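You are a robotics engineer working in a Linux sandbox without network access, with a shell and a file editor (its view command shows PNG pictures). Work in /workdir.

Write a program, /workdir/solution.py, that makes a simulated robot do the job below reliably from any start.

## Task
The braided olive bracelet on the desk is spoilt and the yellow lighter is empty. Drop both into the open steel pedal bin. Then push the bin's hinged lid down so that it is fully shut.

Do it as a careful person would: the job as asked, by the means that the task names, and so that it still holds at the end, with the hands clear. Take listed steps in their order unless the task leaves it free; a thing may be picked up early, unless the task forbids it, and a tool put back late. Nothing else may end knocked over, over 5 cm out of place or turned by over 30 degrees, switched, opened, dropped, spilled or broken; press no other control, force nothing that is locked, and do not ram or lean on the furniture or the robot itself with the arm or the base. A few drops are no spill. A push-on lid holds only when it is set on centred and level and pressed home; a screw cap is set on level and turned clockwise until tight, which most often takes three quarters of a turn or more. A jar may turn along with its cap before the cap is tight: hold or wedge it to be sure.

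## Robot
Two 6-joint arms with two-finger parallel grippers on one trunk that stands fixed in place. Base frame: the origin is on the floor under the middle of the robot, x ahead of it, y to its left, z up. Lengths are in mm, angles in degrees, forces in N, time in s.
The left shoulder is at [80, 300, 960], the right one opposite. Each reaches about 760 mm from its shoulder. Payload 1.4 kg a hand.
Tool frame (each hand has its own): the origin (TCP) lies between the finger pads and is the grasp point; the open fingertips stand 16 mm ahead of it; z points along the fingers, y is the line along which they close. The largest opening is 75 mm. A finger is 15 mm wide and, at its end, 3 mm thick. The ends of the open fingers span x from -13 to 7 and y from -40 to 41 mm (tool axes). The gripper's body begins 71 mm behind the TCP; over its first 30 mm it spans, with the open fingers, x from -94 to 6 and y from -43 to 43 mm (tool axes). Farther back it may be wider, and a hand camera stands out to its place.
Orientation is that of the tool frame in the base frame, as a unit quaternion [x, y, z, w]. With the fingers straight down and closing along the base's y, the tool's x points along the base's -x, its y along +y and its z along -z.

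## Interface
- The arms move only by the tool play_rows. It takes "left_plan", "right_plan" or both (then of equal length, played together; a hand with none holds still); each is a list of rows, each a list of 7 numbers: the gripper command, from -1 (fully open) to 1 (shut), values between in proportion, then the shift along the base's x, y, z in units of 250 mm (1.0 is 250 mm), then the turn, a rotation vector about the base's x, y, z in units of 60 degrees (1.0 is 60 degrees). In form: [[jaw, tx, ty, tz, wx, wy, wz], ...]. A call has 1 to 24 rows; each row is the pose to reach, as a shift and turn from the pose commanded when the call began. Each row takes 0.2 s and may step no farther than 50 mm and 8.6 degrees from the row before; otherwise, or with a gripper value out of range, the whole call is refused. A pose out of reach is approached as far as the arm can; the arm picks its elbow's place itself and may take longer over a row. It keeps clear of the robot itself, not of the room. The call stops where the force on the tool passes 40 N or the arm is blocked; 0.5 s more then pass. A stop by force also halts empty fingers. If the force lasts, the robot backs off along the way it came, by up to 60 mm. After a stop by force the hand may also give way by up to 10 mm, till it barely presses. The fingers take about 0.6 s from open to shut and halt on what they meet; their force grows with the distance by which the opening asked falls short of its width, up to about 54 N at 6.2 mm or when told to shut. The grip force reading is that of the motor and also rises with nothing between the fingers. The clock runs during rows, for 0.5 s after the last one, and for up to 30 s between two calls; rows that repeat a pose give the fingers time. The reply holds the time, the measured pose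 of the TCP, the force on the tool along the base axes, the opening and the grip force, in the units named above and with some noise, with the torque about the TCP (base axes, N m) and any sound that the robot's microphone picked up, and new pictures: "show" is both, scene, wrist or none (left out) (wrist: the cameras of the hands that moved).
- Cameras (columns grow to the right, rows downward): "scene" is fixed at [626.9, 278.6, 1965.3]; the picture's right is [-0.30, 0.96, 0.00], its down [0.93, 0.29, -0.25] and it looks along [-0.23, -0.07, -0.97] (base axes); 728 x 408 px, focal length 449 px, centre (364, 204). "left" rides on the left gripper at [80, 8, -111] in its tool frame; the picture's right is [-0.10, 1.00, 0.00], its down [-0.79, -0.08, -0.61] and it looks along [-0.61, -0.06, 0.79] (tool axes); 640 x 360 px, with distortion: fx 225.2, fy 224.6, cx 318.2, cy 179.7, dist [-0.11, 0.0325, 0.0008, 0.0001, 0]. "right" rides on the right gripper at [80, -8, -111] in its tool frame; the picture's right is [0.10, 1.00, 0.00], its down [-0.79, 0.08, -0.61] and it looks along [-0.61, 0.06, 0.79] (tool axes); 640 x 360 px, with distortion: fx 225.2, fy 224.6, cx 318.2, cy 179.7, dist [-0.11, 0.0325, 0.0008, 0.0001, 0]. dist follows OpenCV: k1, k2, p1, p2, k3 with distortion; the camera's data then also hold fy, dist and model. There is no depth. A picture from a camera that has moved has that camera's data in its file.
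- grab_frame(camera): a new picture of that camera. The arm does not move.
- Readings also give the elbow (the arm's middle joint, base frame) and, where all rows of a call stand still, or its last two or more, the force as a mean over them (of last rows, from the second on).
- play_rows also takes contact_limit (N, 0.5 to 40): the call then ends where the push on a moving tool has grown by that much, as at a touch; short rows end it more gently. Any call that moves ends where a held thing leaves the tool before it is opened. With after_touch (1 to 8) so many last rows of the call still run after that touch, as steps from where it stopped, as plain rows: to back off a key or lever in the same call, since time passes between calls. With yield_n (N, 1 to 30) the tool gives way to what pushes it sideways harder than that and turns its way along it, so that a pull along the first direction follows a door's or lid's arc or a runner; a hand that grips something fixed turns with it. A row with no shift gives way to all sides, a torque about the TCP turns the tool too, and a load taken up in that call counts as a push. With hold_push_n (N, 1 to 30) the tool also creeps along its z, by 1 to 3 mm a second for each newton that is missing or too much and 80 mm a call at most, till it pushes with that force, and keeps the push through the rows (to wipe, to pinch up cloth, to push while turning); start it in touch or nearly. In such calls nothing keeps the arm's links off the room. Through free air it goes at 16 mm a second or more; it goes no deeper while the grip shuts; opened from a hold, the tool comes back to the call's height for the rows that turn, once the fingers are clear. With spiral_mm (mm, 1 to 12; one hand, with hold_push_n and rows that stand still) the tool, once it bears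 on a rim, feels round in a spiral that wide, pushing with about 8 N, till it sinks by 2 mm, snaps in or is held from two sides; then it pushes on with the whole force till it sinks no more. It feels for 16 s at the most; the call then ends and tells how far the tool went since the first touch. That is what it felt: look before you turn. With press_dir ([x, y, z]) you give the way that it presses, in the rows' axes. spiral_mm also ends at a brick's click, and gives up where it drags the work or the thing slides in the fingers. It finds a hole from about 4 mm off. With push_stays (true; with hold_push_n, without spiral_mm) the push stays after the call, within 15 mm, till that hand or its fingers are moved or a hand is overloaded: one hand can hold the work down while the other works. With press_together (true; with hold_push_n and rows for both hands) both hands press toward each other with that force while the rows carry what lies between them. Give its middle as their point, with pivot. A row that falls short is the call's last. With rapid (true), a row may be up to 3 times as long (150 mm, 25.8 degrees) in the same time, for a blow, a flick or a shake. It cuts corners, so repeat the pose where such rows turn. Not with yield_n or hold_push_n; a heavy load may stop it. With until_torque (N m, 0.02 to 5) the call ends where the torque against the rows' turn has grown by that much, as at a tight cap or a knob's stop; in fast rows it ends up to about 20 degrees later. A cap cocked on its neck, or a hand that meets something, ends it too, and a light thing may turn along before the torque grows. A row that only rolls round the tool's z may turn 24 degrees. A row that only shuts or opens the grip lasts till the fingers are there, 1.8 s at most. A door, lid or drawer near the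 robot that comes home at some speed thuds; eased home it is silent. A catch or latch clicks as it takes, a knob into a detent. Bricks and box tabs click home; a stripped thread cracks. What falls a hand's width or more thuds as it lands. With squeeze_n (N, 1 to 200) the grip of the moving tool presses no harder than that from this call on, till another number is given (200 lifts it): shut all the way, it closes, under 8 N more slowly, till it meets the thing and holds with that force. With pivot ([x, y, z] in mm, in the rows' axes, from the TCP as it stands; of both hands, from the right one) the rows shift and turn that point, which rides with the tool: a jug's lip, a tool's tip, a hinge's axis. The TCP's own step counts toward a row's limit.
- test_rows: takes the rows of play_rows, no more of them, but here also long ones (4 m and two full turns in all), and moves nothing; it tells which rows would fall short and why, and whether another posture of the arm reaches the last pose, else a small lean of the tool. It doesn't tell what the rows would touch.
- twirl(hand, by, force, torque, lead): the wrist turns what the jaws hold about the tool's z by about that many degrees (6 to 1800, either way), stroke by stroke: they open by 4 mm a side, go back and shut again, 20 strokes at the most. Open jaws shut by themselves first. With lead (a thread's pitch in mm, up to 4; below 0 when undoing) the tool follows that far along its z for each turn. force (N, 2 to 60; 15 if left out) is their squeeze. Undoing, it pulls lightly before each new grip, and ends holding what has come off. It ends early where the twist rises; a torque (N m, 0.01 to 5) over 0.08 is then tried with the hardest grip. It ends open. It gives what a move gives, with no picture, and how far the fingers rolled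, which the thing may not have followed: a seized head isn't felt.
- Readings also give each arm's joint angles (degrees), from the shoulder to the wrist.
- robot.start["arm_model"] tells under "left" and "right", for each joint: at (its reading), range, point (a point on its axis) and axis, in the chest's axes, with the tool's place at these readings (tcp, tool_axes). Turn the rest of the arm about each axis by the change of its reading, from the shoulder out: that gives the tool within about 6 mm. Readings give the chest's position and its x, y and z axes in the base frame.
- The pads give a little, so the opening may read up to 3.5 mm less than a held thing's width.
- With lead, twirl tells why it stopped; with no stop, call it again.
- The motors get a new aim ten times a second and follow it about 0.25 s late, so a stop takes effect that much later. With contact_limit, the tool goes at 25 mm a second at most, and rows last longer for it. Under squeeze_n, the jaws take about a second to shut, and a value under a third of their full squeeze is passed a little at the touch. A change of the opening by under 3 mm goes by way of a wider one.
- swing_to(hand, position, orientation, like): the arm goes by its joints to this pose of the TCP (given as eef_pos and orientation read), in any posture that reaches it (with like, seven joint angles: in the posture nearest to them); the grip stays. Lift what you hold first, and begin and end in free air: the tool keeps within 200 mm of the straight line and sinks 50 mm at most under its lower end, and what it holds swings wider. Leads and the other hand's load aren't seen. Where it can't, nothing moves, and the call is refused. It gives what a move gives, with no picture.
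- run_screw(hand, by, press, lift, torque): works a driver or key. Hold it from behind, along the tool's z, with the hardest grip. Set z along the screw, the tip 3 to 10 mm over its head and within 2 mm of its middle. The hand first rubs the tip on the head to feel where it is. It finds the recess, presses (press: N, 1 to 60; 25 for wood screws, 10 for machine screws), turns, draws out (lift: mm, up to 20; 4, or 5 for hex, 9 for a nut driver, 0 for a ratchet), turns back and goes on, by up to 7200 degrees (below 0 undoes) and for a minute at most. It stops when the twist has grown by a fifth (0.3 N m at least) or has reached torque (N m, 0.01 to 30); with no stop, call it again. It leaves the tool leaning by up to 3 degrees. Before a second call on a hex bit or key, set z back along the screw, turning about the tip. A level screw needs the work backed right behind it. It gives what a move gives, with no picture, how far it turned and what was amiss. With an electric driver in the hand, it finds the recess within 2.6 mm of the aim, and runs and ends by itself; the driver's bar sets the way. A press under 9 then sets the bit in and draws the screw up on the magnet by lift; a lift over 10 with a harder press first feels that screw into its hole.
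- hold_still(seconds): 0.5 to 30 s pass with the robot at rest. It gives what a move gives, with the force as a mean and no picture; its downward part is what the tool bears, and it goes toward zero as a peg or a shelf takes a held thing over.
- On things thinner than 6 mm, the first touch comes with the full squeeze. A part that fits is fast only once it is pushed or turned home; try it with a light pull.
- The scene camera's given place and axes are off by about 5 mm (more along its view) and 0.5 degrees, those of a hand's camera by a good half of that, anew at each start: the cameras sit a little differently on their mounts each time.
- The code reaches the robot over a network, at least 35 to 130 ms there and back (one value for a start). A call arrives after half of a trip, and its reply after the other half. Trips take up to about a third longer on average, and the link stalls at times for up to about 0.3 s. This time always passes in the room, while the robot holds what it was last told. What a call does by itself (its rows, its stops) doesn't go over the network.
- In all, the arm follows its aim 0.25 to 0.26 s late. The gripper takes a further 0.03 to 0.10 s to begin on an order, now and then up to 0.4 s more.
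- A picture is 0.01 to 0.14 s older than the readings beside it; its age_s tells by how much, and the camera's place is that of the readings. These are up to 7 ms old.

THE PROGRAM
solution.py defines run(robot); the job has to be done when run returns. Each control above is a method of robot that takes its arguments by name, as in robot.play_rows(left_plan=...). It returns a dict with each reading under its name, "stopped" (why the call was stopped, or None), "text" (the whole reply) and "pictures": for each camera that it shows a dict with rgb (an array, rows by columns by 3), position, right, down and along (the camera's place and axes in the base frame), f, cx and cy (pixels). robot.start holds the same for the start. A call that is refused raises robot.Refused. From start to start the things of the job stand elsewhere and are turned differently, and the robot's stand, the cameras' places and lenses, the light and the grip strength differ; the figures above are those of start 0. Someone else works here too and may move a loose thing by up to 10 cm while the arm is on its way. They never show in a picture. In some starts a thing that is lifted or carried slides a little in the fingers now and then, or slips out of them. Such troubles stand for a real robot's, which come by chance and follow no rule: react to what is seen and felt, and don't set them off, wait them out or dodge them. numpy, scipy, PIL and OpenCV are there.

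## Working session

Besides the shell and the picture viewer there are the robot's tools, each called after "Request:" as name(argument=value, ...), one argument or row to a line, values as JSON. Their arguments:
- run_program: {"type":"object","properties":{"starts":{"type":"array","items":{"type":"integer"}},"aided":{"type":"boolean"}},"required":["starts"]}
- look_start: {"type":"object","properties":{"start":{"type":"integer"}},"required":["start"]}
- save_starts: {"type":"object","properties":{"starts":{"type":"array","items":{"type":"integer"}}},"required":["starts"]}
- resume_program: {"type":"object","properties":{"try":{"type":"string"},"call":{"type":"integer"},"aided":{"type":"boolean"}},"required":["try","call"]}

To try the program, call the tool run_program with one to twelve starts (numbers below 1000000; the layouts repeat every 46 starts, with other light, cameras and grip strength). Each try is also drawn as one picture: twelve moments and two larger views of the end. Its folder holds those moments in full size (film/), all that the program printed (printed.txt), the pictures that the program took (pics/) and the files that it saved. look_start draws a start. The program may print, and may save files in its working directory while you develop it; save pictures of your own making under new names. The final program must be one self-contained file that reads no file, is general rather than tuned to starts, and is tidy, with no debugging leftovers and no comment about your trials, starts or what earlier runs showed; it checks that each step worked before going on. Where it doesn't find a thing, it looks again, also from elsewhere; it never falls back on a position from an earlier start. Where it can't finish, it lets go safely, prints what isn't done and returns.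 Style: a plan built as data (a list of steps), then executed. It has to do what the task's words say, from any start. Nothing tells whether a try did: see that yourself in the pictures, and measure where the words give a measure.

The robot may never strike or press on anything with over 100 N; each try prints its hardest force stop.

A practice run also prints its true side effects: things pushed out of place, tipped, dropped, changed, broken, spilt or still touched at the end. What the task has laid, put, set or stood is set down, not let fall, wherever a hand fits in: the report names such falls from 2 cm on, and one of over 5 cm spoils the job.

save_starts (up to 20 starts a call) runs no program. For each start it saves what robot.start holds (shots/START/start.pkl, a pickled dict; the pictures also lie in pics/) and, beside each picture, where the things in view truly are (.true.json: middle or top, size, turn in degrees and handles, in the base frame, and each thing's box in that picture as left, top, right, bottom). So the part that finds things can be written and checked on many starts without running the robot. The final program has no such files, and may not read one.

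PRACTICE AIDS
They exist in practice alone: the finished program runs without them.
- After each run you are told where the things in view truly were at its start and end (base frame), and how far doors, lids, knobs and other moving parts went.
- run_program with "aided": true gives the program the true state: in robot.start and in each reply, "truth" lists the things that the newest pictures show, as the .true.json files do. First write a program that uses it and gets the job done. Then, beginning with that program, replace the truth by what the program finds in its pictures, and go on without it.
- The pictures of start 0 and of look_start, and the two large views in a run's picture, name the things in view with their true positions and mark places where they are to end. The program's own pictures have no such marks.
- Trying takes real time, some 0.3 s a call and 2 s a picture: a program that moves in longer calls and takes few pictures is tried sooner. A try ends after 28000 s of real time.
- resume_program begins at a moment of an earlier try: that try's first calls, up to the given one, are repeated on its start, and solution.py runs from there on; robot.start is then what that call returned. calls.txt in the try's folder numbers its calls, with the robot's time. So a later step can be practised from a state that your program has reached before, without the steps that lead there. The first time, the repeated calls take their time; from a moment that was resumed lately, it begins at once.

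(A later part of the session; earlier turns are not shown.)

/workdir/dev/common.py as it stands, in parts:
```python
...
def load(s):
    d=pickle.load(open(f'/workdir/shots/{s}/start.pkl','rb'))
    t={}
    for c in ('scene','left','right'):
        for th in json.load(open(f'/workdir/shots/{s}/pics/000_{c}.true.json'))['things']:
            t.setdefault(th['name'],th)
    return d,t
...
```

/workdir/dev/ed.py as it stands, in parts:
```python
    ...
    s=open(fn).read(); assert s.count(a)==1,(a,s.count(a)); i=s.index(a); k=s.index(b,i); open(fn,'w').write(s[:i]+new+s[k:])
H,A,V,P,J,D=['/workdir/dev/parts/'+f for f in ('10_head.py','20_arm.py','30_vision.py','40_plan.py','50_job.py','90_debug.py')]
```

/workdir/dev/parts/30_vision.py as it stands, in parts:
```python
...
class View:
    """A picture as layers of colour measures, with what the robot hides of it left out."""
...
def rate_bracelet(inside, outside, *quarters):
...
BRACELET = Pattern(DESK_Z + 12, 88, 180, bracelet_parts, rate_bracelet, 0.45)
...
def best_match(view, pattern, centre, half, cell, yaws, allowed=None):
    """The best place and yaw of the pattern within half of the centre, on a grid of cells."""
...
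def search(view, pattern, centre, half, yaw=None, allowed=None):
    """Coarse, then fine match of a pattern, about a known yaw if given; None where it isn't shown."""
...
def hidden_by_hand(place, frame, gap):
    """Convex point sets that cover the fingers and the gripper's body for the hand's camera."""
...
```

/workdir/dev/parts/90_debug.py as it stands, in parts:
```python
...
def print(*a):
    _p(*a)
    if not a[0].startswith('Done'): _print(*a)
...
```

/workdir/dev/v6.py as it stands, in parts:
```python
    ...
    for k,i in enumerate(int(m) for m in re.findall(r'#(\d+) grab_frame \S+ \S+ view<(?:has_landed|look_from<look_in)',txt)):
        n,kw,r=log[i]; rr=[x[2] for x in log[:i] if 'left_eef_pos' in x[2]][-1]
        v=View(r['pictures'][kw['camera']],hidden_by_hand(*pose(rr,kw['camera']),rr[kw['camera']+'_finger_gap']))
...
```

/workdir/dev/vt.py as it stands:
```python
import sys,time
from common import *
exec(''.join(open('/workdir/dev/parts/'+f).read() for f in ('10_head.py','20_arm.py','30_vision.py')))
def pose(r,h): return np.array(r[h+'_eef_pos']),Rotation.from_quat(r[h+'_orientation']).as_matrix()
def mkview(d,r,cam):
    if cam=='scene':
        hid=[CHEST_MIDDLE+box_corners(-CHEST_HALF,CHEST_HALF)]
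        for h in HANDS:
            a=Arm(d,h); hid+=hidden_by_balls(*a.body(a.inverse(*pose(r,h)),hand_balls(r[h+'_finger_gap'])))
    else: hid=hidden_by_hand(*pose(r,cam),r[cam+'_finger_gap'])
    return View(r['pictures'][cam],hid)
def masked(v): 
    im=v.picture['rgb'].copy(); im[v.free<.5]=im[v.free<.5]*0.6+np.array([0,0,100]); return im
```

Request:
run_program(
  starts=[4,6,9,10,11,12,14,16,17,20,21,24],
  aided=true,
)

```text
start 4: the program ran to its end; ended at 106 s after 68 calls; force stops 0; side effects: none; picture: runs/015_start4/film.png
truly, at the start (base frame, mm): olive bracelet with the bare white core middle [475.0, 343.0, 760.0], turned -6.0 degrees; pedal bin middle [530.0, -150.0, 652.0], turned 145.0 degrees; yellow lighter middle [561.0, 154.0, 756.0], turned -155.0 degrees; pedal bin lid middle [445.0, -271.0, 954.0], turned to 94.0 degrees (shut 0.0, open 94.0); bracelet tail middle [365.0, 314.0, 736.0]; cracked phone middle [441.0, 515.0, 754.0], turned -92.0 degrees; lighter button middle [591.0, 175.0, 755.0], slid to -0.0 (shut 0.0, open 4.0); olive spool middle [647.0, 367.0, 818.0], turned -90.0 degrees; loose spool end middle [678.0, 317.0, 755.0]; cord offcut middle [587.0, 647.0, 752.0]; cord offcut middle [624.0, 643.0, 752.0]; black chair middle [548.0, -215.0, 414.0], turned -180.0 degrees
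truly, at the end (base frame, mm): pedal bin middle [530.0, -150.0, 652.0], turned 145.0 degrees; yellow lighter middle [492.0, -135.0, 511.0], turned -174.0 degrees; pedal bin lid middle [531.0, -149.0, 843.0], turned to -0.0 degrees (shut 0.0, open 94.0); cracked phone middle [441.0, 515.0, 754.0], turned -92.0 degrees; olive spool middle [647.0, 367.0, 818.0], turned -90.0 degrees; loose spool end middle [678.0, 317.0, 755.0]
truly, parts that move: pedal bin lid turns from 0 (shut) to 94 (open) degrees: 94 at the start, -0 to 94 on the way, -0 at the end; lighter button slides from 0 (shut) to 4 (open) mm: -0 at the start, -0 to -0 on the way, -0 at the end

start 6: the program ran to its end; ended at 110 s after 64 calls; force stops 0; side effects: none; picture: runs/015_start6/film.png
truly, at the start (base frame, mm): olive bracelet with the bare white core middle [594.0, 397.0, 760.0], turned -90.0 degrees; pedal bin middle [580.0, -150.0, 652.0], turned 145.0 degrees; yellow lighter middle [554.0, 94.0, 756.0], turned -48.0 degrees; pedal bin lid middle [495.0, -271.0, 954.0], turned to 94.0 degrees (shut 0.0, open 94.0); cracked phone middle [491.0, 515.0, 754.0], turned -92.0 degrees; bracelet tail middle [553.0, 515.0, 752.0]; cord offcut middle [637.0, 647.0, 752.0]; olive spool middle [697.0, 367.0, 818.0], turned -90.0 degrees
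truly, at the end (base frame, mm): pedal bin middle [580.0, -150.0, 652.0], turned 145.0 degrees; yellow lighter middle [595.0, -134.0, 510.0], turned -38.0 degrees; pedal bin lid middle [581.0, -149.0, 843.0], turned to -0.0 degrees (shut 0.0, open 94.0); cracked phone middle [491.0, 515.0, 754.0], turned -92.0 degrees; olive spool middle [697.0, 367.0, 818.0], turned -90.0 degrees
truly, parts that move: pedal bin lid turns from 0 (shut) to 94 (open) degrees: 94 at the start, -0 to 94 on the way, -0 at the end; lighter button slides from 0 (shut) to 4 (open) mm: -0 at the start, -0 to -0 on the way, -0 at the end

start 9: the program ran to its end; ended at 117 s after 65 calls; force stops 0; side effects: none; picture: runs/015_start9/film.png
truly, at the start (base frame, mm): olive bracelet with the bare white core middle [544.0, 347.0, 760.0], turned -90.0 degrees; pedal bin middle [530.0, -200.0, 652.0], turned 145.0 degrees; yellow lighter middle [420.0, 90.0, 756.0], turned -103.0 degrees; pedal bin lid middle [445.0, -321.0, 954.0], turned to 94.0 degrees (shut 0.0, open 94.0); cracked phone middle [441.0, 465.0, 754.0], turned -92.0 degrees; bracelet tail middle [503.0, 465.0, 752.0]; olive spool middle [647.0, 317.0, 818.0], turned -90.0 degrees; lighter button middle [422.0, 127.0, 755.0], slid to -0.0 (shut 0.0, open 4.0); loose spool end middle [678.0, 267.0, 755.0]
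truly, at the end (base frame, mm): pedal bin middle [530.0, -200.0, 652.0], turned 145.0 degrees; yellow lighter middle [552.0, -264.0, 510.0], turned 86.0 degrees; pedal bin lid middle [531.0, -199.0, 843.0], turned to -0.0 degrees (shut 0.0, open 94.0); cracked phone middle [441.0, 465.0, 754.0], turned -92.0 degrees; olive spool middle [647.0, 317.0, 818.0], turned -90.0 degrees; loose spool end middle [678.0, 267.0, 755.0]
truly, parts that move: pedal bin lid turns from 0 (shut) to 94 (open) degrees: 94 at the start, -0 to 94 on the way, -0 at the end; lighter button slides from 0 (shut) to 4 (open) mm: -0 at the start, -0 to -0 on the way, -0 at the end; pedal turns from 0 (shut) to 6 (open) degrees: -0 at the start, -0 to -0 on the way, -0 at the end
Trying again: the yellow lighter has moved.

start 10: the program ran to its end; ended at 105 s after 60 calls; force stops 0; side effects: none; picture: runs/015_start10/film.png
truly, at the start (base frame, mm): olive bracelet with the bare white core middle [576.0, 478.0, 760.0], turned 82.0 degrees; pedal bin middle [530.0, -200.0, 652.0], turned 145.0 degrees; yellow lighter middle [393.0, 93.0, 756.0], turned 135.0 degrees; pedal bin lid middle [445.0, -321.0, 954.0], turned to 94.0 degrees (shut 0.0, open 94.0); cracked phone middle [441.0, 465.0, 754.0], turned -92.0 degrees; cord offcut middle [587.0, 597.0, 752.0]; bracelet tail middle [601.0, 356.0, 752.0]; olive spool middle [647.0, 317.0, 818.0], turned -90.0 degrees; loose spool end middle [678.0, 267.0, 755.0]
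truly, at the end (base frame, mm): pedal bin middle [530.0, -200.0, 652.0], turned 145.0 degrees; yellow lighter middle [569.0, -259.0, 510.0], turned 135.0 degrees; pedal bin lid middle [531.0, -199.0, 843.0], turned to -0.0 degrees (shut 0.0, open 94.0); cracked phone middle [441.0, 465.0, 754.0], turned -92.0 degrees; olive spool middle [647.0, 317.0, 818.0], turned -90.0 degrees; loose spool end middle [678.0, 267.0, 755.0]
truly, parts that move: pedal bin lid turns from 0 (shut) to 94 (open) degrees: 94 at the start, -0 to 94 on the way, -0 at the end; lighter button slides from 0 (shut) to 4 (open) mm: -0 at the start, -0 to -0 on the way, -0 at the end; phone side key slides from 0 (shut) to 2 (open) mm: -0 at the start, -0 to -0 on the way, -0 at the end

start 11: the program ran to its end; ended at 97 s after 57 calls; force stops 0; side effects: none; picture: runs/015_start11/film.png
truly, at the start (base frame, mm): olive bracelet with the bare white core middle [544.0, 347.0, 760.0], turned -90.0 degrees; pedal bin middle [530.0, -200.0, 652.0], turned 145.0 degrees; yellow lighter middle [526.0, 230.0, 756.0], turned 130.0 degrees; pedal bin lid middle [446.0, -320.0, 954.0], turned to 93.2 degrees (shut 0.0, open 94.0); cracked phone middle [441.0, 465.0, 754.0], turned -92.0 degrees; bracelet tail middle [503.0, 465.0, 752.0]; cord offcut middle [587.0, 597.0, 752.0]; cord offcut middle [624.0, 593.0, 752.0]; olive spool middle [647.0, 317.0, 818.0], turned -90.0 degrees; loose spool end middle [678.0, 267.0, 755.0]
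truly, at the end (base frame, mm): pedal bin middle [530.0, -200.0, 652.0], turned 145.0 degrees; yellow lighter middle [526.0, -273.0, 510.0], turned -164.0 degrees; pedal bin lid middle [531.0, -199.0, 843.0], turned to -0.0 degrees (shut 0.0, open 94.0); cracked phone middle [441.0, 465.0, 754.0], turned -92.0 degrees; olive spool middle [647.0, 317.0, 818.0], turned -90.0 degrees; loose spool end middle [678.0, 267.0, 755.0]
truly, parts that move: pedal bin lid turns from 0 (shut) to 94 (open) degrees: 93.2 at the start, -0 to 94 on the way, -0 at the end; pedal turns from 0 (shut) to 6 (open) degrees: -0 at the start, -0 to -0 on the way, -0 at the end; lighter button slides from 0 (shut) to 4 (open) mm: -0 at the start, -0 to -0 on the way, -0 at the end

start 12: the program ran to its end; ended at 94 s after 59 calls; force stops 0; side effects: none; picture: runs/015_start12/film.png
truly, at the start (base frame, mm): olive bracelet with the bare white core middle [544.0, 397.0, 760.0], turned -90.0 degrees; pedal bin middle [530.0, -150.0, 652.0], turned 145.0 degrees; yellow lighter middle [395.0, 118.0, 756.0], turned 92.0 degrees; pedal bin lid middle [445.0, -271.0, 954.0], turned to 94.0 degrees (shut 0.0, open 94.0); cracked phone middle [441.0, 515.0, 754.0], turned -92.0 degrees; bracelet tail middle [503.0, 515.0, 752.0]; olive spool middle [647.0, 367.0, 818.0], turned -90.0 degrees; black chair middle [548.0, -215.0, 414.0], turned -180.0 degrees
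truly, at the end (base frame, mm): pedal bin middle [530.0, -150.0, 652.0], turned 145.0 degrees; yellow lighter middle [561.0, -156.0, 510.0], turned 1.0 degrees; pedal bin lid middle [531.0, -149.0, 843.0], turned to -0.0 degrees (shut 0.0, open 94.0); cracked phone middle [441.0, 515.0, 754.0], turned -92.0 degrees; olive spool middle [647.0, 367.0, 818.0], turned -90.0 degrees; loose spool end middle [678.0, 317.0, 755.0]
truly, parts that move: pedal bin lid turns from 0 (shut) to 94 (open) degrees: 94 at the start, -0 to 94 on the way, -0 at the end; lighter button slides from 0 (shut) to 4 (open) mm: -0 at the start, -0 to -0 on the way, -0 at the end; pedal turns from 0 (shut) to 6 (open) degrees: -0 at the start, -0 to -0 on the way, -0 at the end

start 14: the program ran to its end; ended at 105 s after 64 calls; force stops 0; side effects: none; picture: runs/015_start14/film.png
truly, at the start (base frame, mm): olive bracelet with the bare white core middle [560.0, 449.0, 760.0], turned 92.0 degrees; pedal bin middle [530.0, -200.0, 652.0], turned 145.0 degrees; yellow lighter middle [495.0, 14.0, 756.0], turned -156.0 degrees; pedal bin lid middle [445.0, -321.0, 954.0], turned to 94.0 degrees (shut 0.0, open 94.0); cracked phone middle [441.0, 465.0, 754.0], turned -92.0 degrees; cord offcut middle [587.0, 597.0, 752.0]; cord offcut middle [624.0, 593.0, 752.0]; bracelet tail middle [605.0, 333.0, 753.0]; olive spool middle [647.0, 317.0, 818.0], turned -90.0 degrees; loose spool end middle [678.0, 267.0, 755.0]
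truly, at the end (base frame, mm): pedal bin middle [530.0, -200.0, 652.0], turned 145.0 degrees; yellow lighter middle [568.0, -252.0, 530.0], turned -81.0 degrees; pedal bin lid middle [531.0, -199.0, 843.0], turned to -0.0 degrees (shut 0.0, open 94.0); cracked phone middle [441.0, 465.0, 754.0], turned -92.0 degrees; olive spool middle [647.0, 317.0, 818.0], turned -90.0 degrees; loose spool end middle [678.0, 267.0, 755.0]
truly, parts that move: pedal bin lid turns from 0 (shut) to 94 (open) degrees: 94 at the start, -0 to 94 on the way, -0 at the end; phone side key slides from 0 (shut) to 2 (open) mm: -0 at the start, -0 to -0 on the way, -0 at the end; pedal turns from 0 (shut) to 6 (open) degrees: -0 at the start, -0 to -0 on the way, -0 at the end; lighter button slides from 0 (shut) to 4 (open) mm: -0 at the start, -0 to -0 on the way, -0 at the end

start 16: the program ran to its end; ended at 109 s after 63 calls; force stops 0; side effects: none; picture: runs/015_start16/film.png
truly, at the start (base frame, mm): olive bracelet with the bare white core middle [594.0, 397.0, 760.0], turned -90.0 degrees; pedal bin middle [580.0, -150.0, 652.0], turned 145.0 degrees; yellow lighter middle [554.0, 102.0, 756.0], turned 53.0 degrees; pedal bin lid middle [495.0, -271.0, 954.0], turned to 94.0 degrees (shut 0.0, open 94.0); cracked phone middle [491.0, 515.0, 754.0], turned -92.0 degrees; bracelet tail middle [553.0, 515.0, 752.0]; olive spool middle [697.0, 367.0, 818.0], turned -90.0 degrees
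truly, at the end (base frame, mm): pedal bin middle [580.0, -150.0, 652.0], turned 145.0 degrees; yellow lighter middle [509.0, -205.0, 510.0], turned 114.0 degrees; pedal bin lid middle [581.0, -149.0, 843.0], turned to -0.0 degrees (shut 0.0, open 94.0); cracked phone middle [491.0, 515.0, 754.0], turned -92.0 degrees; olive spool middle [697.0, 367.0, 818.0], turned -90.0 degrees
truly, parts that move: pedal bin lid turns from 0 (shut) to 94 (open) degrees: 94 at the start, -0 to 94 on the way, -0 at the end; lighter button slides from 0 (shut) to 4 (open) mm: -0 at the start, -0 to -0 on the way, -0 at the end; pedal turns from 0 (shut) to 6 (open) degrees: -0 at the start, -0 to -0 on the way, -0 at the end

start 17: the program ran to its end; ended at 116 s after 79 calls; force stops 0; side effects: none; picture: runs/015_start17/film.png
truly, at the start (base frame, mm): olive bracelet with the bare white core middle [471.0, 362.0, 760.0], turned 2.0 degrees; pedal bin middle [530.0, -150.0, 652.0], turned 145.0 degrees; yellow lighter middle [645.0, 141.0, 756.0], turned 35.0 degrees; pedal bin lid middle [445.0, -271.0, 954.0], turned to 94.0 degrees (shut 0.0, open 94.0); bracelet tail middle [366.0, 318.0, 736.0]; cracked phone middle [441.0, 515.0, 754.0], turned -92.0 degrees; olive spool middle [647.0, 367.0, 818.0], turned -90.0 degrees; loose spool end middle [678.0, 317.0, 755.0]; cord offcut middle [587.0, 647.0, 752.0]; cord offcut middle [624.0, 643.0, 752.0]; black chair middle [548.0, -215.0, 414.0], turned -180.0 degrees
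truly, at the end (base frame, mm): pedal bin middle [530.0, -150.0, 652.0], turned 145.0 degrees; yellow lighter middle [539.0, -211.0, 510.0], turned -50.0 degrees; pedal bin lid middle [531.0, -149.0, 843.0], turned to -0.0 degrees (shut 0.0, open 94.0); cracked phone middle [441.0, 515.0, 754.0], turned -92.0 degrees; olive spool middle [647.0, 367.0, 818.0], turned -90.0 degrees; loose spool end middle [678.0, 317.0, 755.0]
truly, parts that move: pedal bin lid turns from 0 (shut) to 94 (open) degrees: 94 at the start, -0 to 94 on the way, -0 at the end; pedal turns from 0 (shut) to 6 (open) degrees: -0 at the start, -0 to -0 on the way, -0 at the end; lighter button slides from 0 (shut) to 4 (open) mm: -0 at the start, -0 to -0 on the way, -0 at the end
Trying again: the yellow lighter is not between the fingers.

start 20: the program ran to its end; ended at 107 s after 61 calls; force stops 0; side effects: none; picture: runs/015_start20/film.png
truly, at the start (base frame, mm): olive bracelet with the bare white core middle [544.0, 347.0, 760.0], turned -90.0 degrees; pedal bin middle [530.0, -200.0, 652.0], turned 145.0 degrees; yellow lighter middle [463.0, 64.0, 756.0], turned -134.0 degrees; pedal bin lid middle [445.0, -321.0, 954.0], turned to 94.0 degrees (shut 0.0, open 94.0); cracked phone middle [441.0, 465.0, 754.0], turned -92.0 degrees; bracelet tail middle [503.0, 465.0, 752.0]; cord offcut middle [587.0, 597.0, 752.0]; cord offcut middle [624.0, 593.0, 752.0]; olive spool middle [647.0, 317.0, 818.0], turned -90.0 degrees; loose spool end middle [678.0, 267.0, 755.0]; lighter button middle [484.0, 94.0, 755.0], slid to -0.0 (shut 0.0, open 4.0)
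truly, at the end (base frame, mm): pedal bin middle [530.0, -200.0, 652.0], turned 145.0 degrees; yellow lighter middle [637.0, -216.0, 544.0], turned -18.0 degrees; pedal bin lid middle [531.0, -199.0, 843.0], turned to -0.0 degrees (shut 0.0, open 94.0); cracked phone middle [441.0, 465.0, 754.0], turned -92.0 degrees; olive spool middle [647.0, 317.0, 818.0], turned -90.0 degrees
truly, parts that move: pedal bin lid turns from 0 (shut) to 94 (open) degrees: 94 at the start, -0 to 94 on the way, -0 at the end; lighter button slides from 0 (shut) to 4 (open) mm: -0 at the start, -0 to -0 on the way, -0 at the end; pedal turns from 0 (shut) to 6 (open) degrees: -0 at the start, -0 to -0 on the way, -0 at the end

start 21: the program ran to its end; ended at 118 s after 74 calls; force stops 0; side effects: none; picture: runs/015_start21/film.png
truly, at the start (base frame, mm): olive bracelet with the bare white core middle [489.0, 294.0, 760.0], turned 3.0 degrees; pedal bin middle [530.0, -200.0, 652.0], turned 145.0 degrees; yellow lighter middle [470.0, 39.0, 756.0], turned -178.0 degrees; pedal bin lid middle [445.0, -321.0, 954.0], turned to 94.0 degrees (shut 0.0, open 94.0); bracelet tail middle [378.0, 247.0, 744.0]; cracked phone middle [441.0, 465.0, 754.0], turned -92.0 degrees; olive spool middle [647.0, 317.0, 818.0], turned -90.0 degrees; lighter button middle [506.0, 47.0, 755.0], slid to -0.0 (shut 0.0, open 4.0); loose spool end middle [678.0, 267.0, 755.0]; cord offcut middle [587.0, 597.0, 752.0]; cord offcut middle [624.0, 593.0, 752.0]
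truly, at the end (base frame, mm): pedal bin middle [530.0, -200.0, 652.0], turned 145.0 degrees; yellow lighter middle [544.0, -262.0, 516.0], turned 114.0 degrees; pedal bin lid middle [531.0, -199.0, 843.0], turned to -0.0 degrees (shut 0.0, open 94.0); cracked phone middle [441.0, 465.0, 754.0], turned -92.0 degrees; olive spool middle [647.0, 317.0, 818.0], turned -90.0 degrees; loose spool end middle [678.0, 267.0, 755.0]
truly, parts that move: pedal bin lid turns from 0 (shut) to 94 (open) degrees: 94 at the start, -0 to 94 on the way, -0 at the end; lighter button slides from 0 (shut) to 4 (open) mm: -0 at the start, -0 to -0 on the way, -0 at the end; pedal turns from 0 (shut) to 6 (open) degrees: -0 at the start, -0 to -0 on the way, -0 at the end
Trying again: the olive bracelet has moved.

start 24: the program ran to its end; ended at 96 s after 58 calls; force stops 0; side effects: none; picture: runs/015_start24/film.png
truly, at the start (base frame, mm): olive bracelet with the bare white core middle [456.0, 342.0, 760.0], turned 78.0 degrees; pedal bin middle [480.0, -150.0, 652.0], turned 145.0 degrees; yellow lighter middle [410.0, 174.0, 756.0], turned -105.0 degrees; pedal bin lid middle [395.0, -271.0, 954.0], turned to 94.0 degrees (shut 0.0, open 94.0); lighter button middle [414.0, 211.0, 755.0], slid to -0.0 (shut 0.0, open 4.0); bracelet tail middle [473.0, 219.0, 752.0]; olive spool middle [597.0, 367.0, 818.0], turned -90.0 degrees; cracked phone middle [391.0, 515.0, 754.0], turned -92.0 degrees; loose spool end middle [628.0, 317.0, 755.0]; cord offcut middle [537.0, 647.0, 752.0]; cord offcut middle [574.0, 643.0, 752.0]; black chair middle [498.0, -215.0, 414.0], turned -180.0 degrees
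truly, at the end (base frame, mm): pedal bin middle [480.0, -150.0, 652.0], turned 145.0 degrees; yellow lighter middle [535.0, -145.0, 519.0], turned -126.0 degrees; pedal bin lid middle [481.0, -149.0, 843.0], turned to -0.0 degrees (shut 0.0, open 94.0); cracked phone middle [391.0, 515.0, 754.0], turned -92.0 degrees; olive spool middle [597.0, 367.0, 818.0], turned -90.0 degrees
truly, parts that move: pedal bin lid turns from 0 (shut) to 94 (open) degrees: 94 at the start, -0 to 94 on the way, -0 at the end; lighter button slides from 0 (shut) to 4 (open) mm: -0 at the start, -0 to -0 on the way, -0 at the end
```

```bash
cd /workdir/dev; cat > br.py <<'E'
import sys,glob,pickle,numpy as np
for d in sorted(glob.glob('/workdir/runs/'+sys.argv[1])):
    log=pickle.load(open(d+'/log.pkl','rb'))
    last={}
    for i,(n,k,r) in enumerate(log):
        t=r.get('truth')
        if not t: continue
        items = t if isinstance(t,list) else sum([v for v in t.values() if isinstance(v,list)],[])
        for it in items:
            last[it['name']]=(i,it.get('middle'))
    b=np.array(last['pedal bin'][1])
    out=[]
    for k,(i,m) in last.items():
        if 'bracelet' in k or k=='yellow lighter':
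            m=np.array(m); out.append('%s #%d r=%d z=%d'%(k[:14],i,np.hypot(*(m-b)[:2]),m[2]))
    print(d.split('/')[-1],len(log),' | '.join(out))
E
python3 - <<'E'
import pickle
log=pickle.load(open('/workdir/runs/015_start4/log.pkl','rb'))
t=log[0][2].get('truth'); print(type(t)); print(str(t)[:600])
E
python3 br.py '01[45]*'
```

```text
<class 'list'>
[{'name': 'olive bracelet with the bare white core', 'centre': [475.0, 343.0, 760.0], 'size': [128.0, 106.0, 25.0], 'yaw': -6.0, 'tilt': 0, 'foot_top_z': [748.0, 773.0]}, {'name': 'pedal bin', 'centre': [530.0, -150.0, 652.0], 'size': [250.0, 250.0, 345.0], 'yaw': 145.0, 'tilt': 0, 'foot_top_z': [480.0, 825.0]}, {'name': 'yellow lighter', 'centre': [561.0, 154.0, 756.0], 'size': [80.0, 24.0, 12.0], 'yaw': -155.0, 'tilt': 0, 'foot_top_z': [750.0, 761.0]}, {'name': 'pedal bin lid', 'centre': [445.0, -271.0, 954.0], 'handles': [[447.0, -269.0, 1090.0]], 'moves': 'turns', 'axis': [0.82, -0.57, 0.0Traceback (most recent call last):
  File "/workdir/dev/br.py", line 15, in <module>
    m=np.array(m); out.append('%s #%d r=%d z=%d'%(k[:14],i,np.hypot(*(m-b)[:2]),m[2]))
                                                                      ~^~
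TypeError: unsupported operand type(s) for -: 'NoneType' and 'NoneType'
```

```bash
cd /workdir/dev; python3 summ.py '015*' | grep -v 'push\|cpu' | cut -c1-520
```

```text
== 015_start10
  S.bin(522,-214)1.28 
   S.sp(644,311)0.65 S.br(574,470)0.72 Gl[l18 c0 s0 r69] w.br(575,484)1.10 Gl[l18 c0 s0 r68] w.br(573,481)1.06 m0/3 <dz3 F9> w.br(571,480)0.96 m0/3 GAP5.9 <letgo held [529, -203, 931] off 12 lean 50 yz -0.38> THUD S.br(619,628)0.04 
   S.li(386,87)0.94 Gl[l6 c0 s0 r75] w.li(399,95)1.69 Gl[l6 c0 s0 r75] w.li(394,92)1.53 m5/5 <dz3 F5> w.li(392,95)1.39 m2/4 GAP23.4 <letgo held [530, -205, 930] off 12 lean 60 yz 00> THUD S.li(605,-35)0.11 
   S.br(611,627)0.04 S.li(600,-35)0.10 
== 015_start11
  S.bin(525,-198)1.26 
   S.sp(640,325)0.42 S.br(533,355)0.76 Gl[l-6 c0 s0 r59] w.br(537,344)0.96 Gl[l-12 c0 s0 r56] w.br(540,345)0.87 m1/4 <dz2 F5> w.br(540,345)0.84 m0/3 GAP5.8 <letgo held [529, -183, 968] off 15 lean 40 yz -0.65> w.brIN(531,-163)1.30 S.br(433,573)0.23 
   S.li(518,239)0.77 Gl[l23 c2 s20 r51] w.li(516,233)1.31 Gl[l24 c0 s15 r51] w.li(520,233)1.18 m3/4 <dz-1 F5> w.li(521,232)1.22 m0/1 GAP23.5 <letgo held [530, -185, 938] off 14 lean 60 yz 01> THUD S.li(514,-20)0.16 
   S.br(433,573)0.23 S.li(511,-20)0.13 
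== 015_start12
  S.bin(527,-151)1.22 
   S.sp(645,367)0.67 S.br(541,400)0.72 Gl[l0 c-5 s0 r59] w.br(547,407)1.04 Gl[l0 c-5 s0 r57] w.br(544,404)1.09 m4/4 <dz0 F6> w.br(544,404)1.09 m1/1 GAP6.5 <letgo held [533, -141, 928] off 11 lean 29 yz -0.49> w.brIN(548,-103)0.55 S.br(455,614)0.23 
   S.li(392,121)0.97 Gl[l-6 c0 s-10 r71] w.li(401,120)1.52 Gl[l-6 c0 s-10 r71] w.li(397,121)1.75 m6/6 <dz3 F9> w.li(396,120)1.70 m1/1 GAP23.4 <letgo held [534, -141, 899] off 12 lean 40 yz -0.64> THUD S.li(514,27)0.10 
   S.br(455,614)0.23 S.li(514,28)0.10 
== 015_start14
  S.bin(533,-203)1.04 
   S.sp(653,313)0.63 S.br(569,443)0.85 Gl[l18 c0 s0 r70] w.br(568,456)1.21 Gl[l18 c0 s0 r71] w.br(562,459)1.34 m8/10 w.br(562,460)1.33 m0/0 <dz6 F8> w.br(559,458)1.30 m1/2 GAP8.8 <letgo held [542, -192, 931] off 14 lean 60 yz -0.43> THUD S.br(507,-18)0.10 
   S.li(496,10)1.07 Gl[l0 c-8 s25 r53] w.li(499,-1)1.08 Gl[l-5 c-9 s35 r50] w.li(494,4)1.63 m8/8 w.li(496,5)1.65 m0/0 <dz3 F5> w.li(494,4)1.59 m0/1 GAP23.6 <letgo held [538, -192, 923] off 12 lean 59 yz -0.43> THUD S.li(521,-27)0.11 
   S.br(368,414)0.06 S.li(521,-27)0.12 
== 015_start16
  S.bin(570,-152)1.26 
   S.sp(693,367)0.62 S.br(589,399)0.70 Gl[l5 c-5 s0 r57] w.br(592,396)1.04 Gl[l-5 c-5 s0 r61] w.br(591,397)0.98 m2/7 <dz0 F5> w.br(591,397)0.98 m0/3 GAP6.4 <letgo held [579, -141, 929] off 13 lean 50 yz -0.38> w.brIN(570,-152)0.00 shake S.br(544,597)0.17 
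   S.li(549,103)0.98 Gl[l23 c-2 s-10 r64] w.li(560,100)0.67 Gl[l23 c-2 s-15 r66] w.li(561,102)1.71 m1/3 <dz2 F7> w.li(559,101)1.67 m0/1 GAP23.5 <letgo held [576, -142, 896] off 12 lean 59 yz -0.43> THUD S.li(711,24)0.11 
   S.br(544,597)0.18 S.li(713,24)0.14 
== 015_start17
  S.bin(531,-158)1.20 
   S.sp(654,359)0.69 S.br(481,349)0.73 Gl[l12 c0 s0 r55] w.br(482,361)1.16 Gl[l12 c0 s0 r64] w.br(476,363)1.18 m1/6 <dz2 F6> w.br(475,362)1.18 m2/4 GAP5.6 <letgo held [539, -149, 934] off 12 lean 50 yz 0.38> w.brIN(531,-158)0.00 shake S.br(936,826)0.03 
   S.li(652,134)0.97 Gl[l38 c-2 s-20 r53] w.li(682,137)1.51 Gl[l41 c-6 s-20 r46] w.li(675,139)1.16 m4/9 <dz15 F6> w.li(651,136)1.60 m2/26 <Trying again: the yellow lighter is not between the fingers.> S.li(652,134)0.63 Gl[l38 c-2 s-20 r53] w.li(681,133)1.46 Gl[l41 c-6 s-20 r46] w.li(662,138)1.59 m9/21 w.li(667,138)1.45 m0/3 <dz13 F8> w.li(659,138)1.58 m0/7 GAP23.2 <letgo held [535, -146, 908] off 12 lean 59 yz -0.43> THUD S.li(676,15)0.12 
   S.br(336,342)0.04 S.li(674,15)0.13 
== 015_start20
  S.bin(525,-188)1.17 
   S.sp(638,328)0.45 S.br(534,358)0.81 Gl[l-5 c-5 s0 r59] w.br(537,348)1.06 Gl[l-11 c-4 s0 r55] w.br(538,346)1.02 m0/3 <dz-2 F8> w.br(538,346)1.03 m0/1 GAP5.8 <letgo held [522, -166, 927] off 21 lean 29 yz -0.50> w.brIN(555,-142)0.80 S.br(451,40)0.03 
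   S.li(455,73)1.04 Gl[l6 c0 s0 r75] w.li(466,65)1.22 Gl[l5 c-2 s0 r74] w.li(464,63)1.85 m1/4 <dz1 F6> w.li(464,63)1.83 m1/1 GAP23.5 <letgo held [531, -179, 931] off 11 lean 59 yz -00> THUD S.li(339,-15)0.13 
   S.br(399,379)0.15 S.li(339,-17)0.08 
== 015_start21
  S.bin(529,-197)1.22 
   S.br(491,298)0.63 LOOK LOOK w.sp(607,313)0.40 Gl[l29 c5 s0 r54] w.br(448,306)0.64 Gl[l18 c0 s0 r62] w.br(400,368)0.47 <Trying again: the olive bracelet has moved.> S.br(488,298)0.78 Gl[l5 c5 s-15 r57] w.br(466,302)1.08 Gl[l0 c5 s0 r56] w.br(473,299)1.05 m0/3 <dz2 F8> w.br(472,300)0.97 m2/6 GAP7.6 <letgo held [537, -184, 939] off 14 lean 50 yz 0.39> THUD S.br(511,-3)0.03 
   S.li(467,44)1.23 Gl[l12 c0 s-5 r60] w.li(454,61)1.20 Gl[l6 c0 s0 r75] w.li(461,52)1.17 m9/10 w.li(462,50)1.19 m1/2 <dz1 F6> w.li(460,50)1.15 m0/1 GAP23.4 <letgo held [536, -188, 928] off 11 lean 59 yz -00> THUD S.li(384,-47)0.12 
   S.br(510,420)0.01 S.li(519,-19)0.12 
== 015_start24
  S.bin(486,-150)0.99 
   S.sp(603,373)0.59 S.br(460,347)0.60 Gl[l6 c0 s0 r59] w.br(448,342)1.21 Gl[l6 c0 s0 r67] w.br(449,341)1.27 m2/2 <dz-1 F5> w.br(449,341)1.27 m0/0 GAP6.5 <letgo held [492, -139, 930] off 12 lean 20 yz 0.35> THUD S.br(469,261)0.05 
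   S.li(416,174)1.25 Gl[l0 c0 s0 r73] w.li(404,174)1.56 Gl[l0 c0 s-5 r74] w.li(407,174)1.73 m4/4 <dz-1 F5> w.li(407,173)1.74 m2/2 GAP23.2 <letgo held [496, -142, 907] off 12 lean 31 yz 0.52> THUD S.li(579,30)0.13 
   S.br(204,-297)0.25 S.li(598,31)0.16 
== 015_start4
  S.bin(525,-148)1.20 
   S.br(475,344)0.79 LOOK w.sp(617,377)0.62 Gl[l30 c0 s0 r55] w.br(455,346)1.04 Gl[l24 c0 s0 r63] w.br(459,344)0.99 m1/2 <dz-2 F6> w.br(461,343)1.08 m0/1 GAP7.0 <letgo held [533, -138, 934] off 13 lean 40 yz -0.33> THUD S.br(500,474)0.01 
   S.li(556,155)1.21 Gl[l18 c0 s-5 r70] w.li(555,159)1.65 Gl[l18 c0 s-5 r71] w.li(557,152)1.73 m7/7 w.li(556,150)1.78 m3/6 <dz1 F9> w.li(556,150)1.76 m0/1 GAP23.5 <letgo held [532, -140, 904] off 11 lean 50 yz -0.39> THUD S.li(377,4)0.10 
   S.br(337,321)0.02 S.li(595,28)0.12 
== 015_start6
  S.bin(568,-162)1.16 
   S.sp(696,363)0.66 S.br(592,394)0.77 Gl[l0 c-5 s0 r61] w.br(604,393)0.98 Gl[l-11 c-5 s0 r57] w.br(600,398)0.97 m3/3 <dz5 F5> w.br(600,396)0.95 m2/6 GAP7.0 <letgo held [574, -149, 928] off 13 lean 49 yz -0.39> w.brIN(568,-162)0.00 shake S.bin(573,-158)0.99 S.br(550,597)0.12 
   S.li(549,87)1.30 Gl[l24 c0 s0 r71] w.li(568,73)1.47 Gl[l29 c0 s0 r70] w.li(563,74)1.31 m3/4 <dz10 F6> w.li(557,83)1.31 m0/10 GAP23.5 S.bin(568,-162)1.16 <letgo held [575, -151, 899] off 12 lean 59 yz 0.43> THUD S.li(439,-8)0.11 
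   S.br(550,597)0.12 S.li(443,-8)0.10 
== 015_start9
  S.bin(513,-215)1.23 
   S.sp(636,308)0.55 S.br(531,339)0.73 Gl[l-6 c0 s0 r57] w.br(533,349)0.96 Gl[l-6 c0 s0 r62] w.br(539,348)0.85 m2/5 <dz0 F5> w.br(539,348)0.86 m0/0 GAP5.9 <letgo held [511, -193, 933] off 22 lean 40 yz -0.56> THUD S.br(481,543)0.14 
   S.li(406,76)0.86 Gl[l0 c0 s-5 r74] w.li(415,104)2.01 Gl[l6 c0 s-10 r75] w.li(463,130)1.59 <Trying again: the yellow lighter has moved.> S.li(464,111)0.86 Gl[l-6 c0 s-20 r71] w.li(471,133)1.58 Gl[l-6 c0 s-20 r71] w.li(479,129)1.63 m5/6 <dz-1 F8> w.li(479,130)1.66 m0/1 GAP23.5 <letgo held [522, -206, 934] off 12 lean 60 yz -0.44> THUD S.li(506,-36)0.09 
   S.br(481,543)0.14 S.li(508,-36)0.09 
```

```bash
cd /workdir/dev; sed -i "s/it.get('middle')/it.get('centre')/" br.py; python3 br.py '01[45]*'
```

```text
014_start15 66 olive bracelet #65 r=56 z=512 | yellow lighter #65 r=33 z=510 | bracelet tail #22 r=65 z=512
014_start18 62 olive bracelet #61 r=79 z=553 | yellow lighter #61 r=24 z=510 | bracelet tail #26 r=89 z=583
014_start3 70 olive bracelet #69 r=84 z=551 | yellow lighter #69 r=45 z=510 | bracelet tail #58 r=92 z=546
014_start37 70 olive bracelet #59 r=25 z=514 | yellow lighter #69 r=20 z=510 | bracelet tail #58 r=54 z=506
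014_start38 59 olive bracelet #46 r=22 z=514 | yellow lighter #58 r=96 z=544 | bracelet tail #23 r=34 z=508
014_start40 72 olive bracelet #71 r=88 z=553 | yellow lighter #71 r=30 z=510 | bracelet tail #69 r=88 z=554
014_start44 72 olive bracelet #61 r=60 z=512 | yellow lighter #71 r=69 z=510 | bracelet tail #30 r=40 z=518
014_start47 67 olive bracelet #66 r=65 z=512 | yellow lighter #66 r=31 z=519 | bracelet tail #22 r=22 z=509
014_start49 62 olive bracelet #61 r=54 z=516 | yellow lighter #61 r=47 z=521 | bracelet tail #22 r=64 z=506
014_start59 59 olive bracelet #25 r=73 z=545 | yellow lighter #58 r=7 z=519 | bracelet tail #25 r=84 z=540
014_start7 66 olive bracelet #65 r=85 z=553 | yellow lighter #65 r=22 z=510 | bracelet tail #63 r=74 z=551
014_start81 66 olive bracelet #65 r=82 z=557 | yellow lighter #65 r=22 z=510 | bracelet tail #22 r=107 z=558
015_start10 61 olive bracelet #60 r=61 z=514 | yellow lighter #60 r=70 z=510 | bracelet tail #58 r=71 z=507
015_start11 58 olive bracelet #57 r=37 z=512 | yellow lighter #57 r=73 z=510 | bracelet tail #40 r=49 z=518
015_start12 60 olive bracelet #25 r=88 z=553 | yellow lighter #59 r=31 z=510 | bracelet tail #25 r=90 z=556
015_start14 65 olive bracelet #64 r=56 z=514 | yellow lighter #64 r=64 z=530 | bracelet tail #61 r=95 z=512
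015_start16 64 olive bracelet #63 r=50 z=512 | yellow lighter #63 r=89 z=510 | bracelet tail #25 r=55 z=514
015_start17 80 olive bracelet #68 r=53 z=513 | yellow lighter #79 r=61 z=510 | bracelet tail #60 r=91 z=509
015_start20 62 olive bracelet #61 r=61 z=516 | yellow lighter #61 r=108 z=544 | bracelet tail #26 r=89 z=513
015_start21 75 olive bracelet #74 r=59 z=512 | yellow lighter #74 r=63 z=516 | bracelet tail #72 r=70 z=508
015_start24 59 olive bracelet #24 r=20 z=516 | yellow lighter #58 r=55 z=519 | bracelet tail #23 r=91 z=507
015_start4 69 olive bracelet #58 r=31 z=516 | yellow lighter #68 r=40 z=511 | bracelet tail #28 r=82 z=507
015_start6 65 olive bracelet #64 r=91 z=557 | yellow lighter #64 r=21 z=510 | bracelet tail #62 r=75 z=553
015_start9 66 olive bracelet #65 r=75 z=546 | yellow lighter #65 r=67 z=510 | bracelet tail #24 r=90 z=541
```

```bash
cd /workdir/dev; sed -n 1,60p ../runs/015_start21/dbg.txt | cut -c1-200; cat show.py
```

```text
  #1 grab_frame {'camera': 'scene'} view<find_bin
     see bin S [529.0, -197.0, 825.0] 0 1.22
  #2 grab_frame {'camera': 'scene'} view<find_bin
     see bin S [529.0, -197.0, 825.0] 0 1.22
Done: find the open bin.
  #3 grab_frame {'camera': 'scene'} view<survey<views
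     see bin S [529.0, -197.0, 825.0] 0 1.22
     see spool S [437.0, 394.0, 886.0] 0 0.09
     see bracelet S [491.0, 298.0, 762.0] 175 0.63
  #4 grab_frame {'camera': 'scene'} view<survey<views
     see bin S [529.0, -197.0, 825.0] 0 1.22
     see spool S [437.0, 394.0, 886.0] 0 0.09
     see spool S [437.0, 394.0, 886.0] 0 0.09
  #5 t=4 r n=6 travel<rest<take_turn [258, -415, 986] gap 75.0 F[3, -2, 1]  []
  #6 t=6 l n=7 travel<look_from<look_at [453, 299, 1098] gap 75.0 F[6, -1, 5]  []
  #7 grab_frame {'camera': 'left'} view<look_from<look_at
  #8 grab_frame {'camera': 'scene'} view<survey<views
     see bin S [529.0, -197.0, 825.0] 0 1.22
     see spool S [440.0, 390.0, 886.0] 0 0.08
     see spool S [440.0, 390.0, 886.0] 0 0.08
     see spool w [584.0, 314.0, 886.0] 0 0.02
  #9 t=8 l n=5 travel<look_from<look_at [424, 196, 1035] gap 75.0 F[-7, 2, -4]  []
  #10 t=9 l n=1 move<settle<travel [422, 196, 1024] gap 75.0 F[-4, 0, -1]  []
  #11 grab_frame {'camera': 'left'} view<look_from<look_at
  #12 grab_frame {'camera': 'scene'} view<survey<views
     see bin S [529.0, -197.0, 825.0] 0 1.22
     see spool S [472.0, -62.0, 886.0] 0 0.05
     see spool S [472.0, -62.0, 886.0] 0 0.05
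     see spool w [607.0, 313.0, 886.0] 0 0.40
     grasp left [468.0, 257.0, 766.0] az -17 lean 29 cant 5 skew 0 gap 43 [-7.0, 32.0, 107.0, 11.0, -1.0, 12.0] room 54
  #13 t=12 l n=5 travel<hover<come_over [432, 262, 884] gap 43.0 F[6, -2, 1]  []
  #14 grab_frame {'camera': 'left'} view<come_over<pick_up
     see bracelet w [448.0, 306.0, 762.0] 0 0.64
     grasp left [431.0, 263.0, 765.0] az -12 lean 18 cant 0 skew 0 gap 43 [-6.0, 32.0, 102.0, 28.0, -2.0, 7.0] room 62
  #15 t=15 l n=3 move<settle<close_in [425, 264, 818] gap 43.0 F[-2, 0, 2]  []
  #16 grab_frame {'camera': 'left'} view<close_in<pick_up
     see bracelet w [400.0, 368.0, 762.0] -17 0.47
  #17 t=17 l n=3 move<withdraw<pick_up [407, 266, 885] gap 43.0 F[-4, 0, -3]  []
Trying again: the olive bracelet has moved.
  #18 grab_frame {'camera': 'scene'} view<survey<views
     see bin S [529.0, -197.0, 825.0] 0 1.22
     see spool S [482.0, 408.0, 886.0] 0 0.03
     see bracelet S [488.0, 298.0, 762.0] 172 0.78
     grasp left [454.0, 263.0, 768.0] az -48 lean 5 cant 5 skew -15 gap 48 [-9.0, 41.0, 85.0, 46.0, 0.0, 39.0] room 57
  #19 t=22 l n=7 travel<hover<come_over [445, 268, 899] gap 49.0 F[-6, 2, -1]  []
  #20 grab_frame {'camera': 'left'} view<come_over<pick_up
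     see bracelet w [466.0, 302.0, 762.0] -12 1.08
     grasp left [430.0, 269.0, 768.0] az -37 lean 0 cant 5 skew 0 gap 43 [-10.0, 42.0, 84.0, 51.0, 4.0, 27.0] room 56
  #21 t=25 l n=4 move<settle<close_in [435, 267, 817] gap 43.0 F[0, 0, 3]  []
  #22 grab_frame {'camera': 'left'} view<close_in<pick_up
     see bracelet w [473.0, 299.0, 762.0] -3 1.05
     mis 0/3
  #23 t=26 l n=3 move<touch_down<_touch [431, 269, 806] gap 43.0 F[1, 0, 1]  []
  #24 t=27 l n=3 move<touch_down<_touch [432, 268, 794] gap 43.0 F[0, -1, 2]  []
  #25 t=29 l n=3 move<touch_down<_touch [432, 269, 783] gap 43.0 F[0, -1, 2]  []
  #26 t=30 l n=3 move<touch_down<_touch [432, 268, 771] gap 43.0 F[-1, 0, 2]  []
  #27 t=31 l n=3 move<touch_down<_touch [432, 268, 770] gap 43.0 F[-1, 0, 8]  []
     touch T [0.0, -0.0, 2.0] Fz 8.1
     see bracelet w [472.0, 300.0, 764.0] -9 0.97
     mis 2/6
import sys,pickle
from vt import *
# usage: show.py out cols run:idx run:idx ...
def pic(run,i):
    log=pickle.load(open(f'/workdir/runs/{run}/log.pkl','rb'))
    n,k,r=log[i]; cam=k['camera']; return log,r,cam
if __name__=='__main__':
    ims=[]
    for a in sys.argv[3:]:
        run,i=a.split(':'); log,r,cam=pic(run,int(i))
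        im=r['pictures'][cam]['rgb']
        if len(sys.argv[1])>1 and sys.argv[1].endswith('g'): im=(255*(im/255.)**0.5).astype(np.uint8)
        ims.append(lab(im,a))
    sheet(ims,int(sys.argv[2]),f'/workdir/view/{sys.argv[1]}.png')
```

```bash
cd /workdir/dev; python3 show.py a 2 015_start21:3 015_start21:7 015_start21:11 015_start21:14 015_start21:16 015_start21:22
```

```text
(no output)
```

View /workdir/view/a.png

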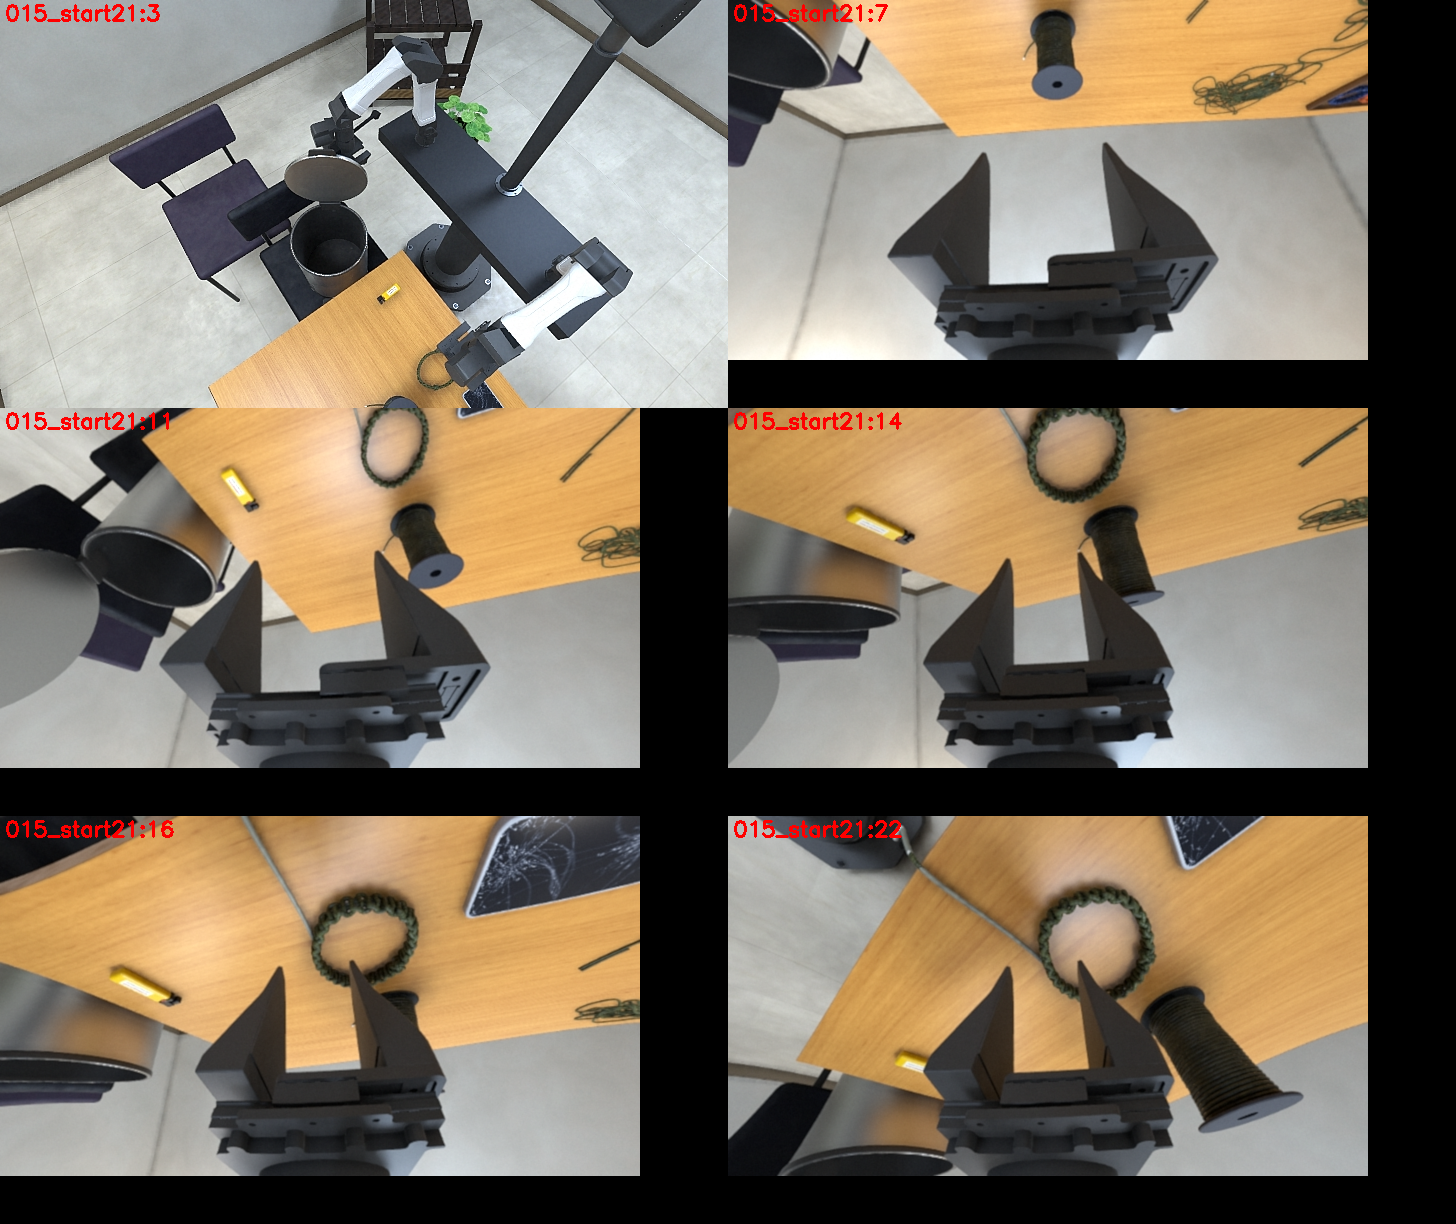

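```bash
cd /workdir/dev; cat vt.py | head -40; cat > t21.py <<'E'
import sys,pickle,importlib.util,numpy as np
src=''.join(open(f'/workdir/dev/parts/{n}').read() for n in ['10_head.py','20_arm.py','30_vision.py','40_plan.py','50_job.py'])
exec(src)
log=pickle.load(open('/workdir/runs/015_start21/log.pkl','rb'))
for idx in (14,16,22):
    r=log[idx][2]; pic=r['pictures']['left']
    pl=np.array(r['left_eef_pos']); fr=Rotation.from_quat(r['left_orientation']).as_matrix()
    v=View(pic,hidden_by_hand(pl,fr,r['left_finger_gap']))
    for dz in (-20,-10,0,10,20):
        p=replace(BRACELET,z=BRACELET.z+dz,enough=-1)
        s=search(v,p,np.array([465,300.]),25,0.)
        print(idx,dz,s.place.round(),s.yaw,round(s.score,2))
    def rate(inside,outside,*q):
        sc=rate_bracelet(inside,outside,*q); t=np.unravel_index(sc.argmax(),sc.shape)
        print('  in',[round(float(getattr(inside,a)[t]),3) for a in ('light','yellow','warm','seen')],'out',[round(float(getattr(outside,a)[t]),3) for a in ('light','yellow','warm','seen')],[[round(float(getattr(x,a)[t]),2) for a in ('light','yellow','seen')] for x in q])
        return sc
    s=search(v,replace(BRACELET,enough=-1),np.array([465,300.]),25,0.)
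    best_match(v,replace(BRACELET,rate=rate),s.place,3,1.0,[s.yaw])
E
python3 t21.py
```

```text
import sys,time
from common import *
exec(''.join(open('/workdir/dev/parts/'+f).read() for f in ('10_head.py','20_arm.py','30_vision.py')))
def pose(r,h): return np.array(r[h+'_eef_pos']),Rotation.from_quat(r[h+'_orientation']).as_matrix()
def mkview(d,r,cam):
    if cam=='scene':
        hid=[CHEST_MIDDLE+box_corners(-CHEST_HALF,CHEST_HALF)]
        for h in HANDS:
            a=Arm(d,h); hid+=hidden_by_balls(*a.body(a.inverse(*pose(r,h)),hand_balls(r[h+'_finger_gap'])))
    else: hid=hidden_by_hand(*pose(r,cam),r[cam+'_finger_gap'])
    return View(r['pictures'][cam],hid)
def masked(v): 
    im=v.picture['rgb'].copy(); im[v.free<.5]=im[v.free<.5]*0.6+np.array([0,0,100]); return imTraceback (most recent call last):
  File "/workdir/dev/t21.py", line 7, in <module>
    pl=np.array(r['left_eef_pos']); fr=Rotation.from_quat(r['left_orientation']).as_matrix()
                ~^^^^^^^^^^^^^^^^
KeyError: 'left_eef_pos'
```

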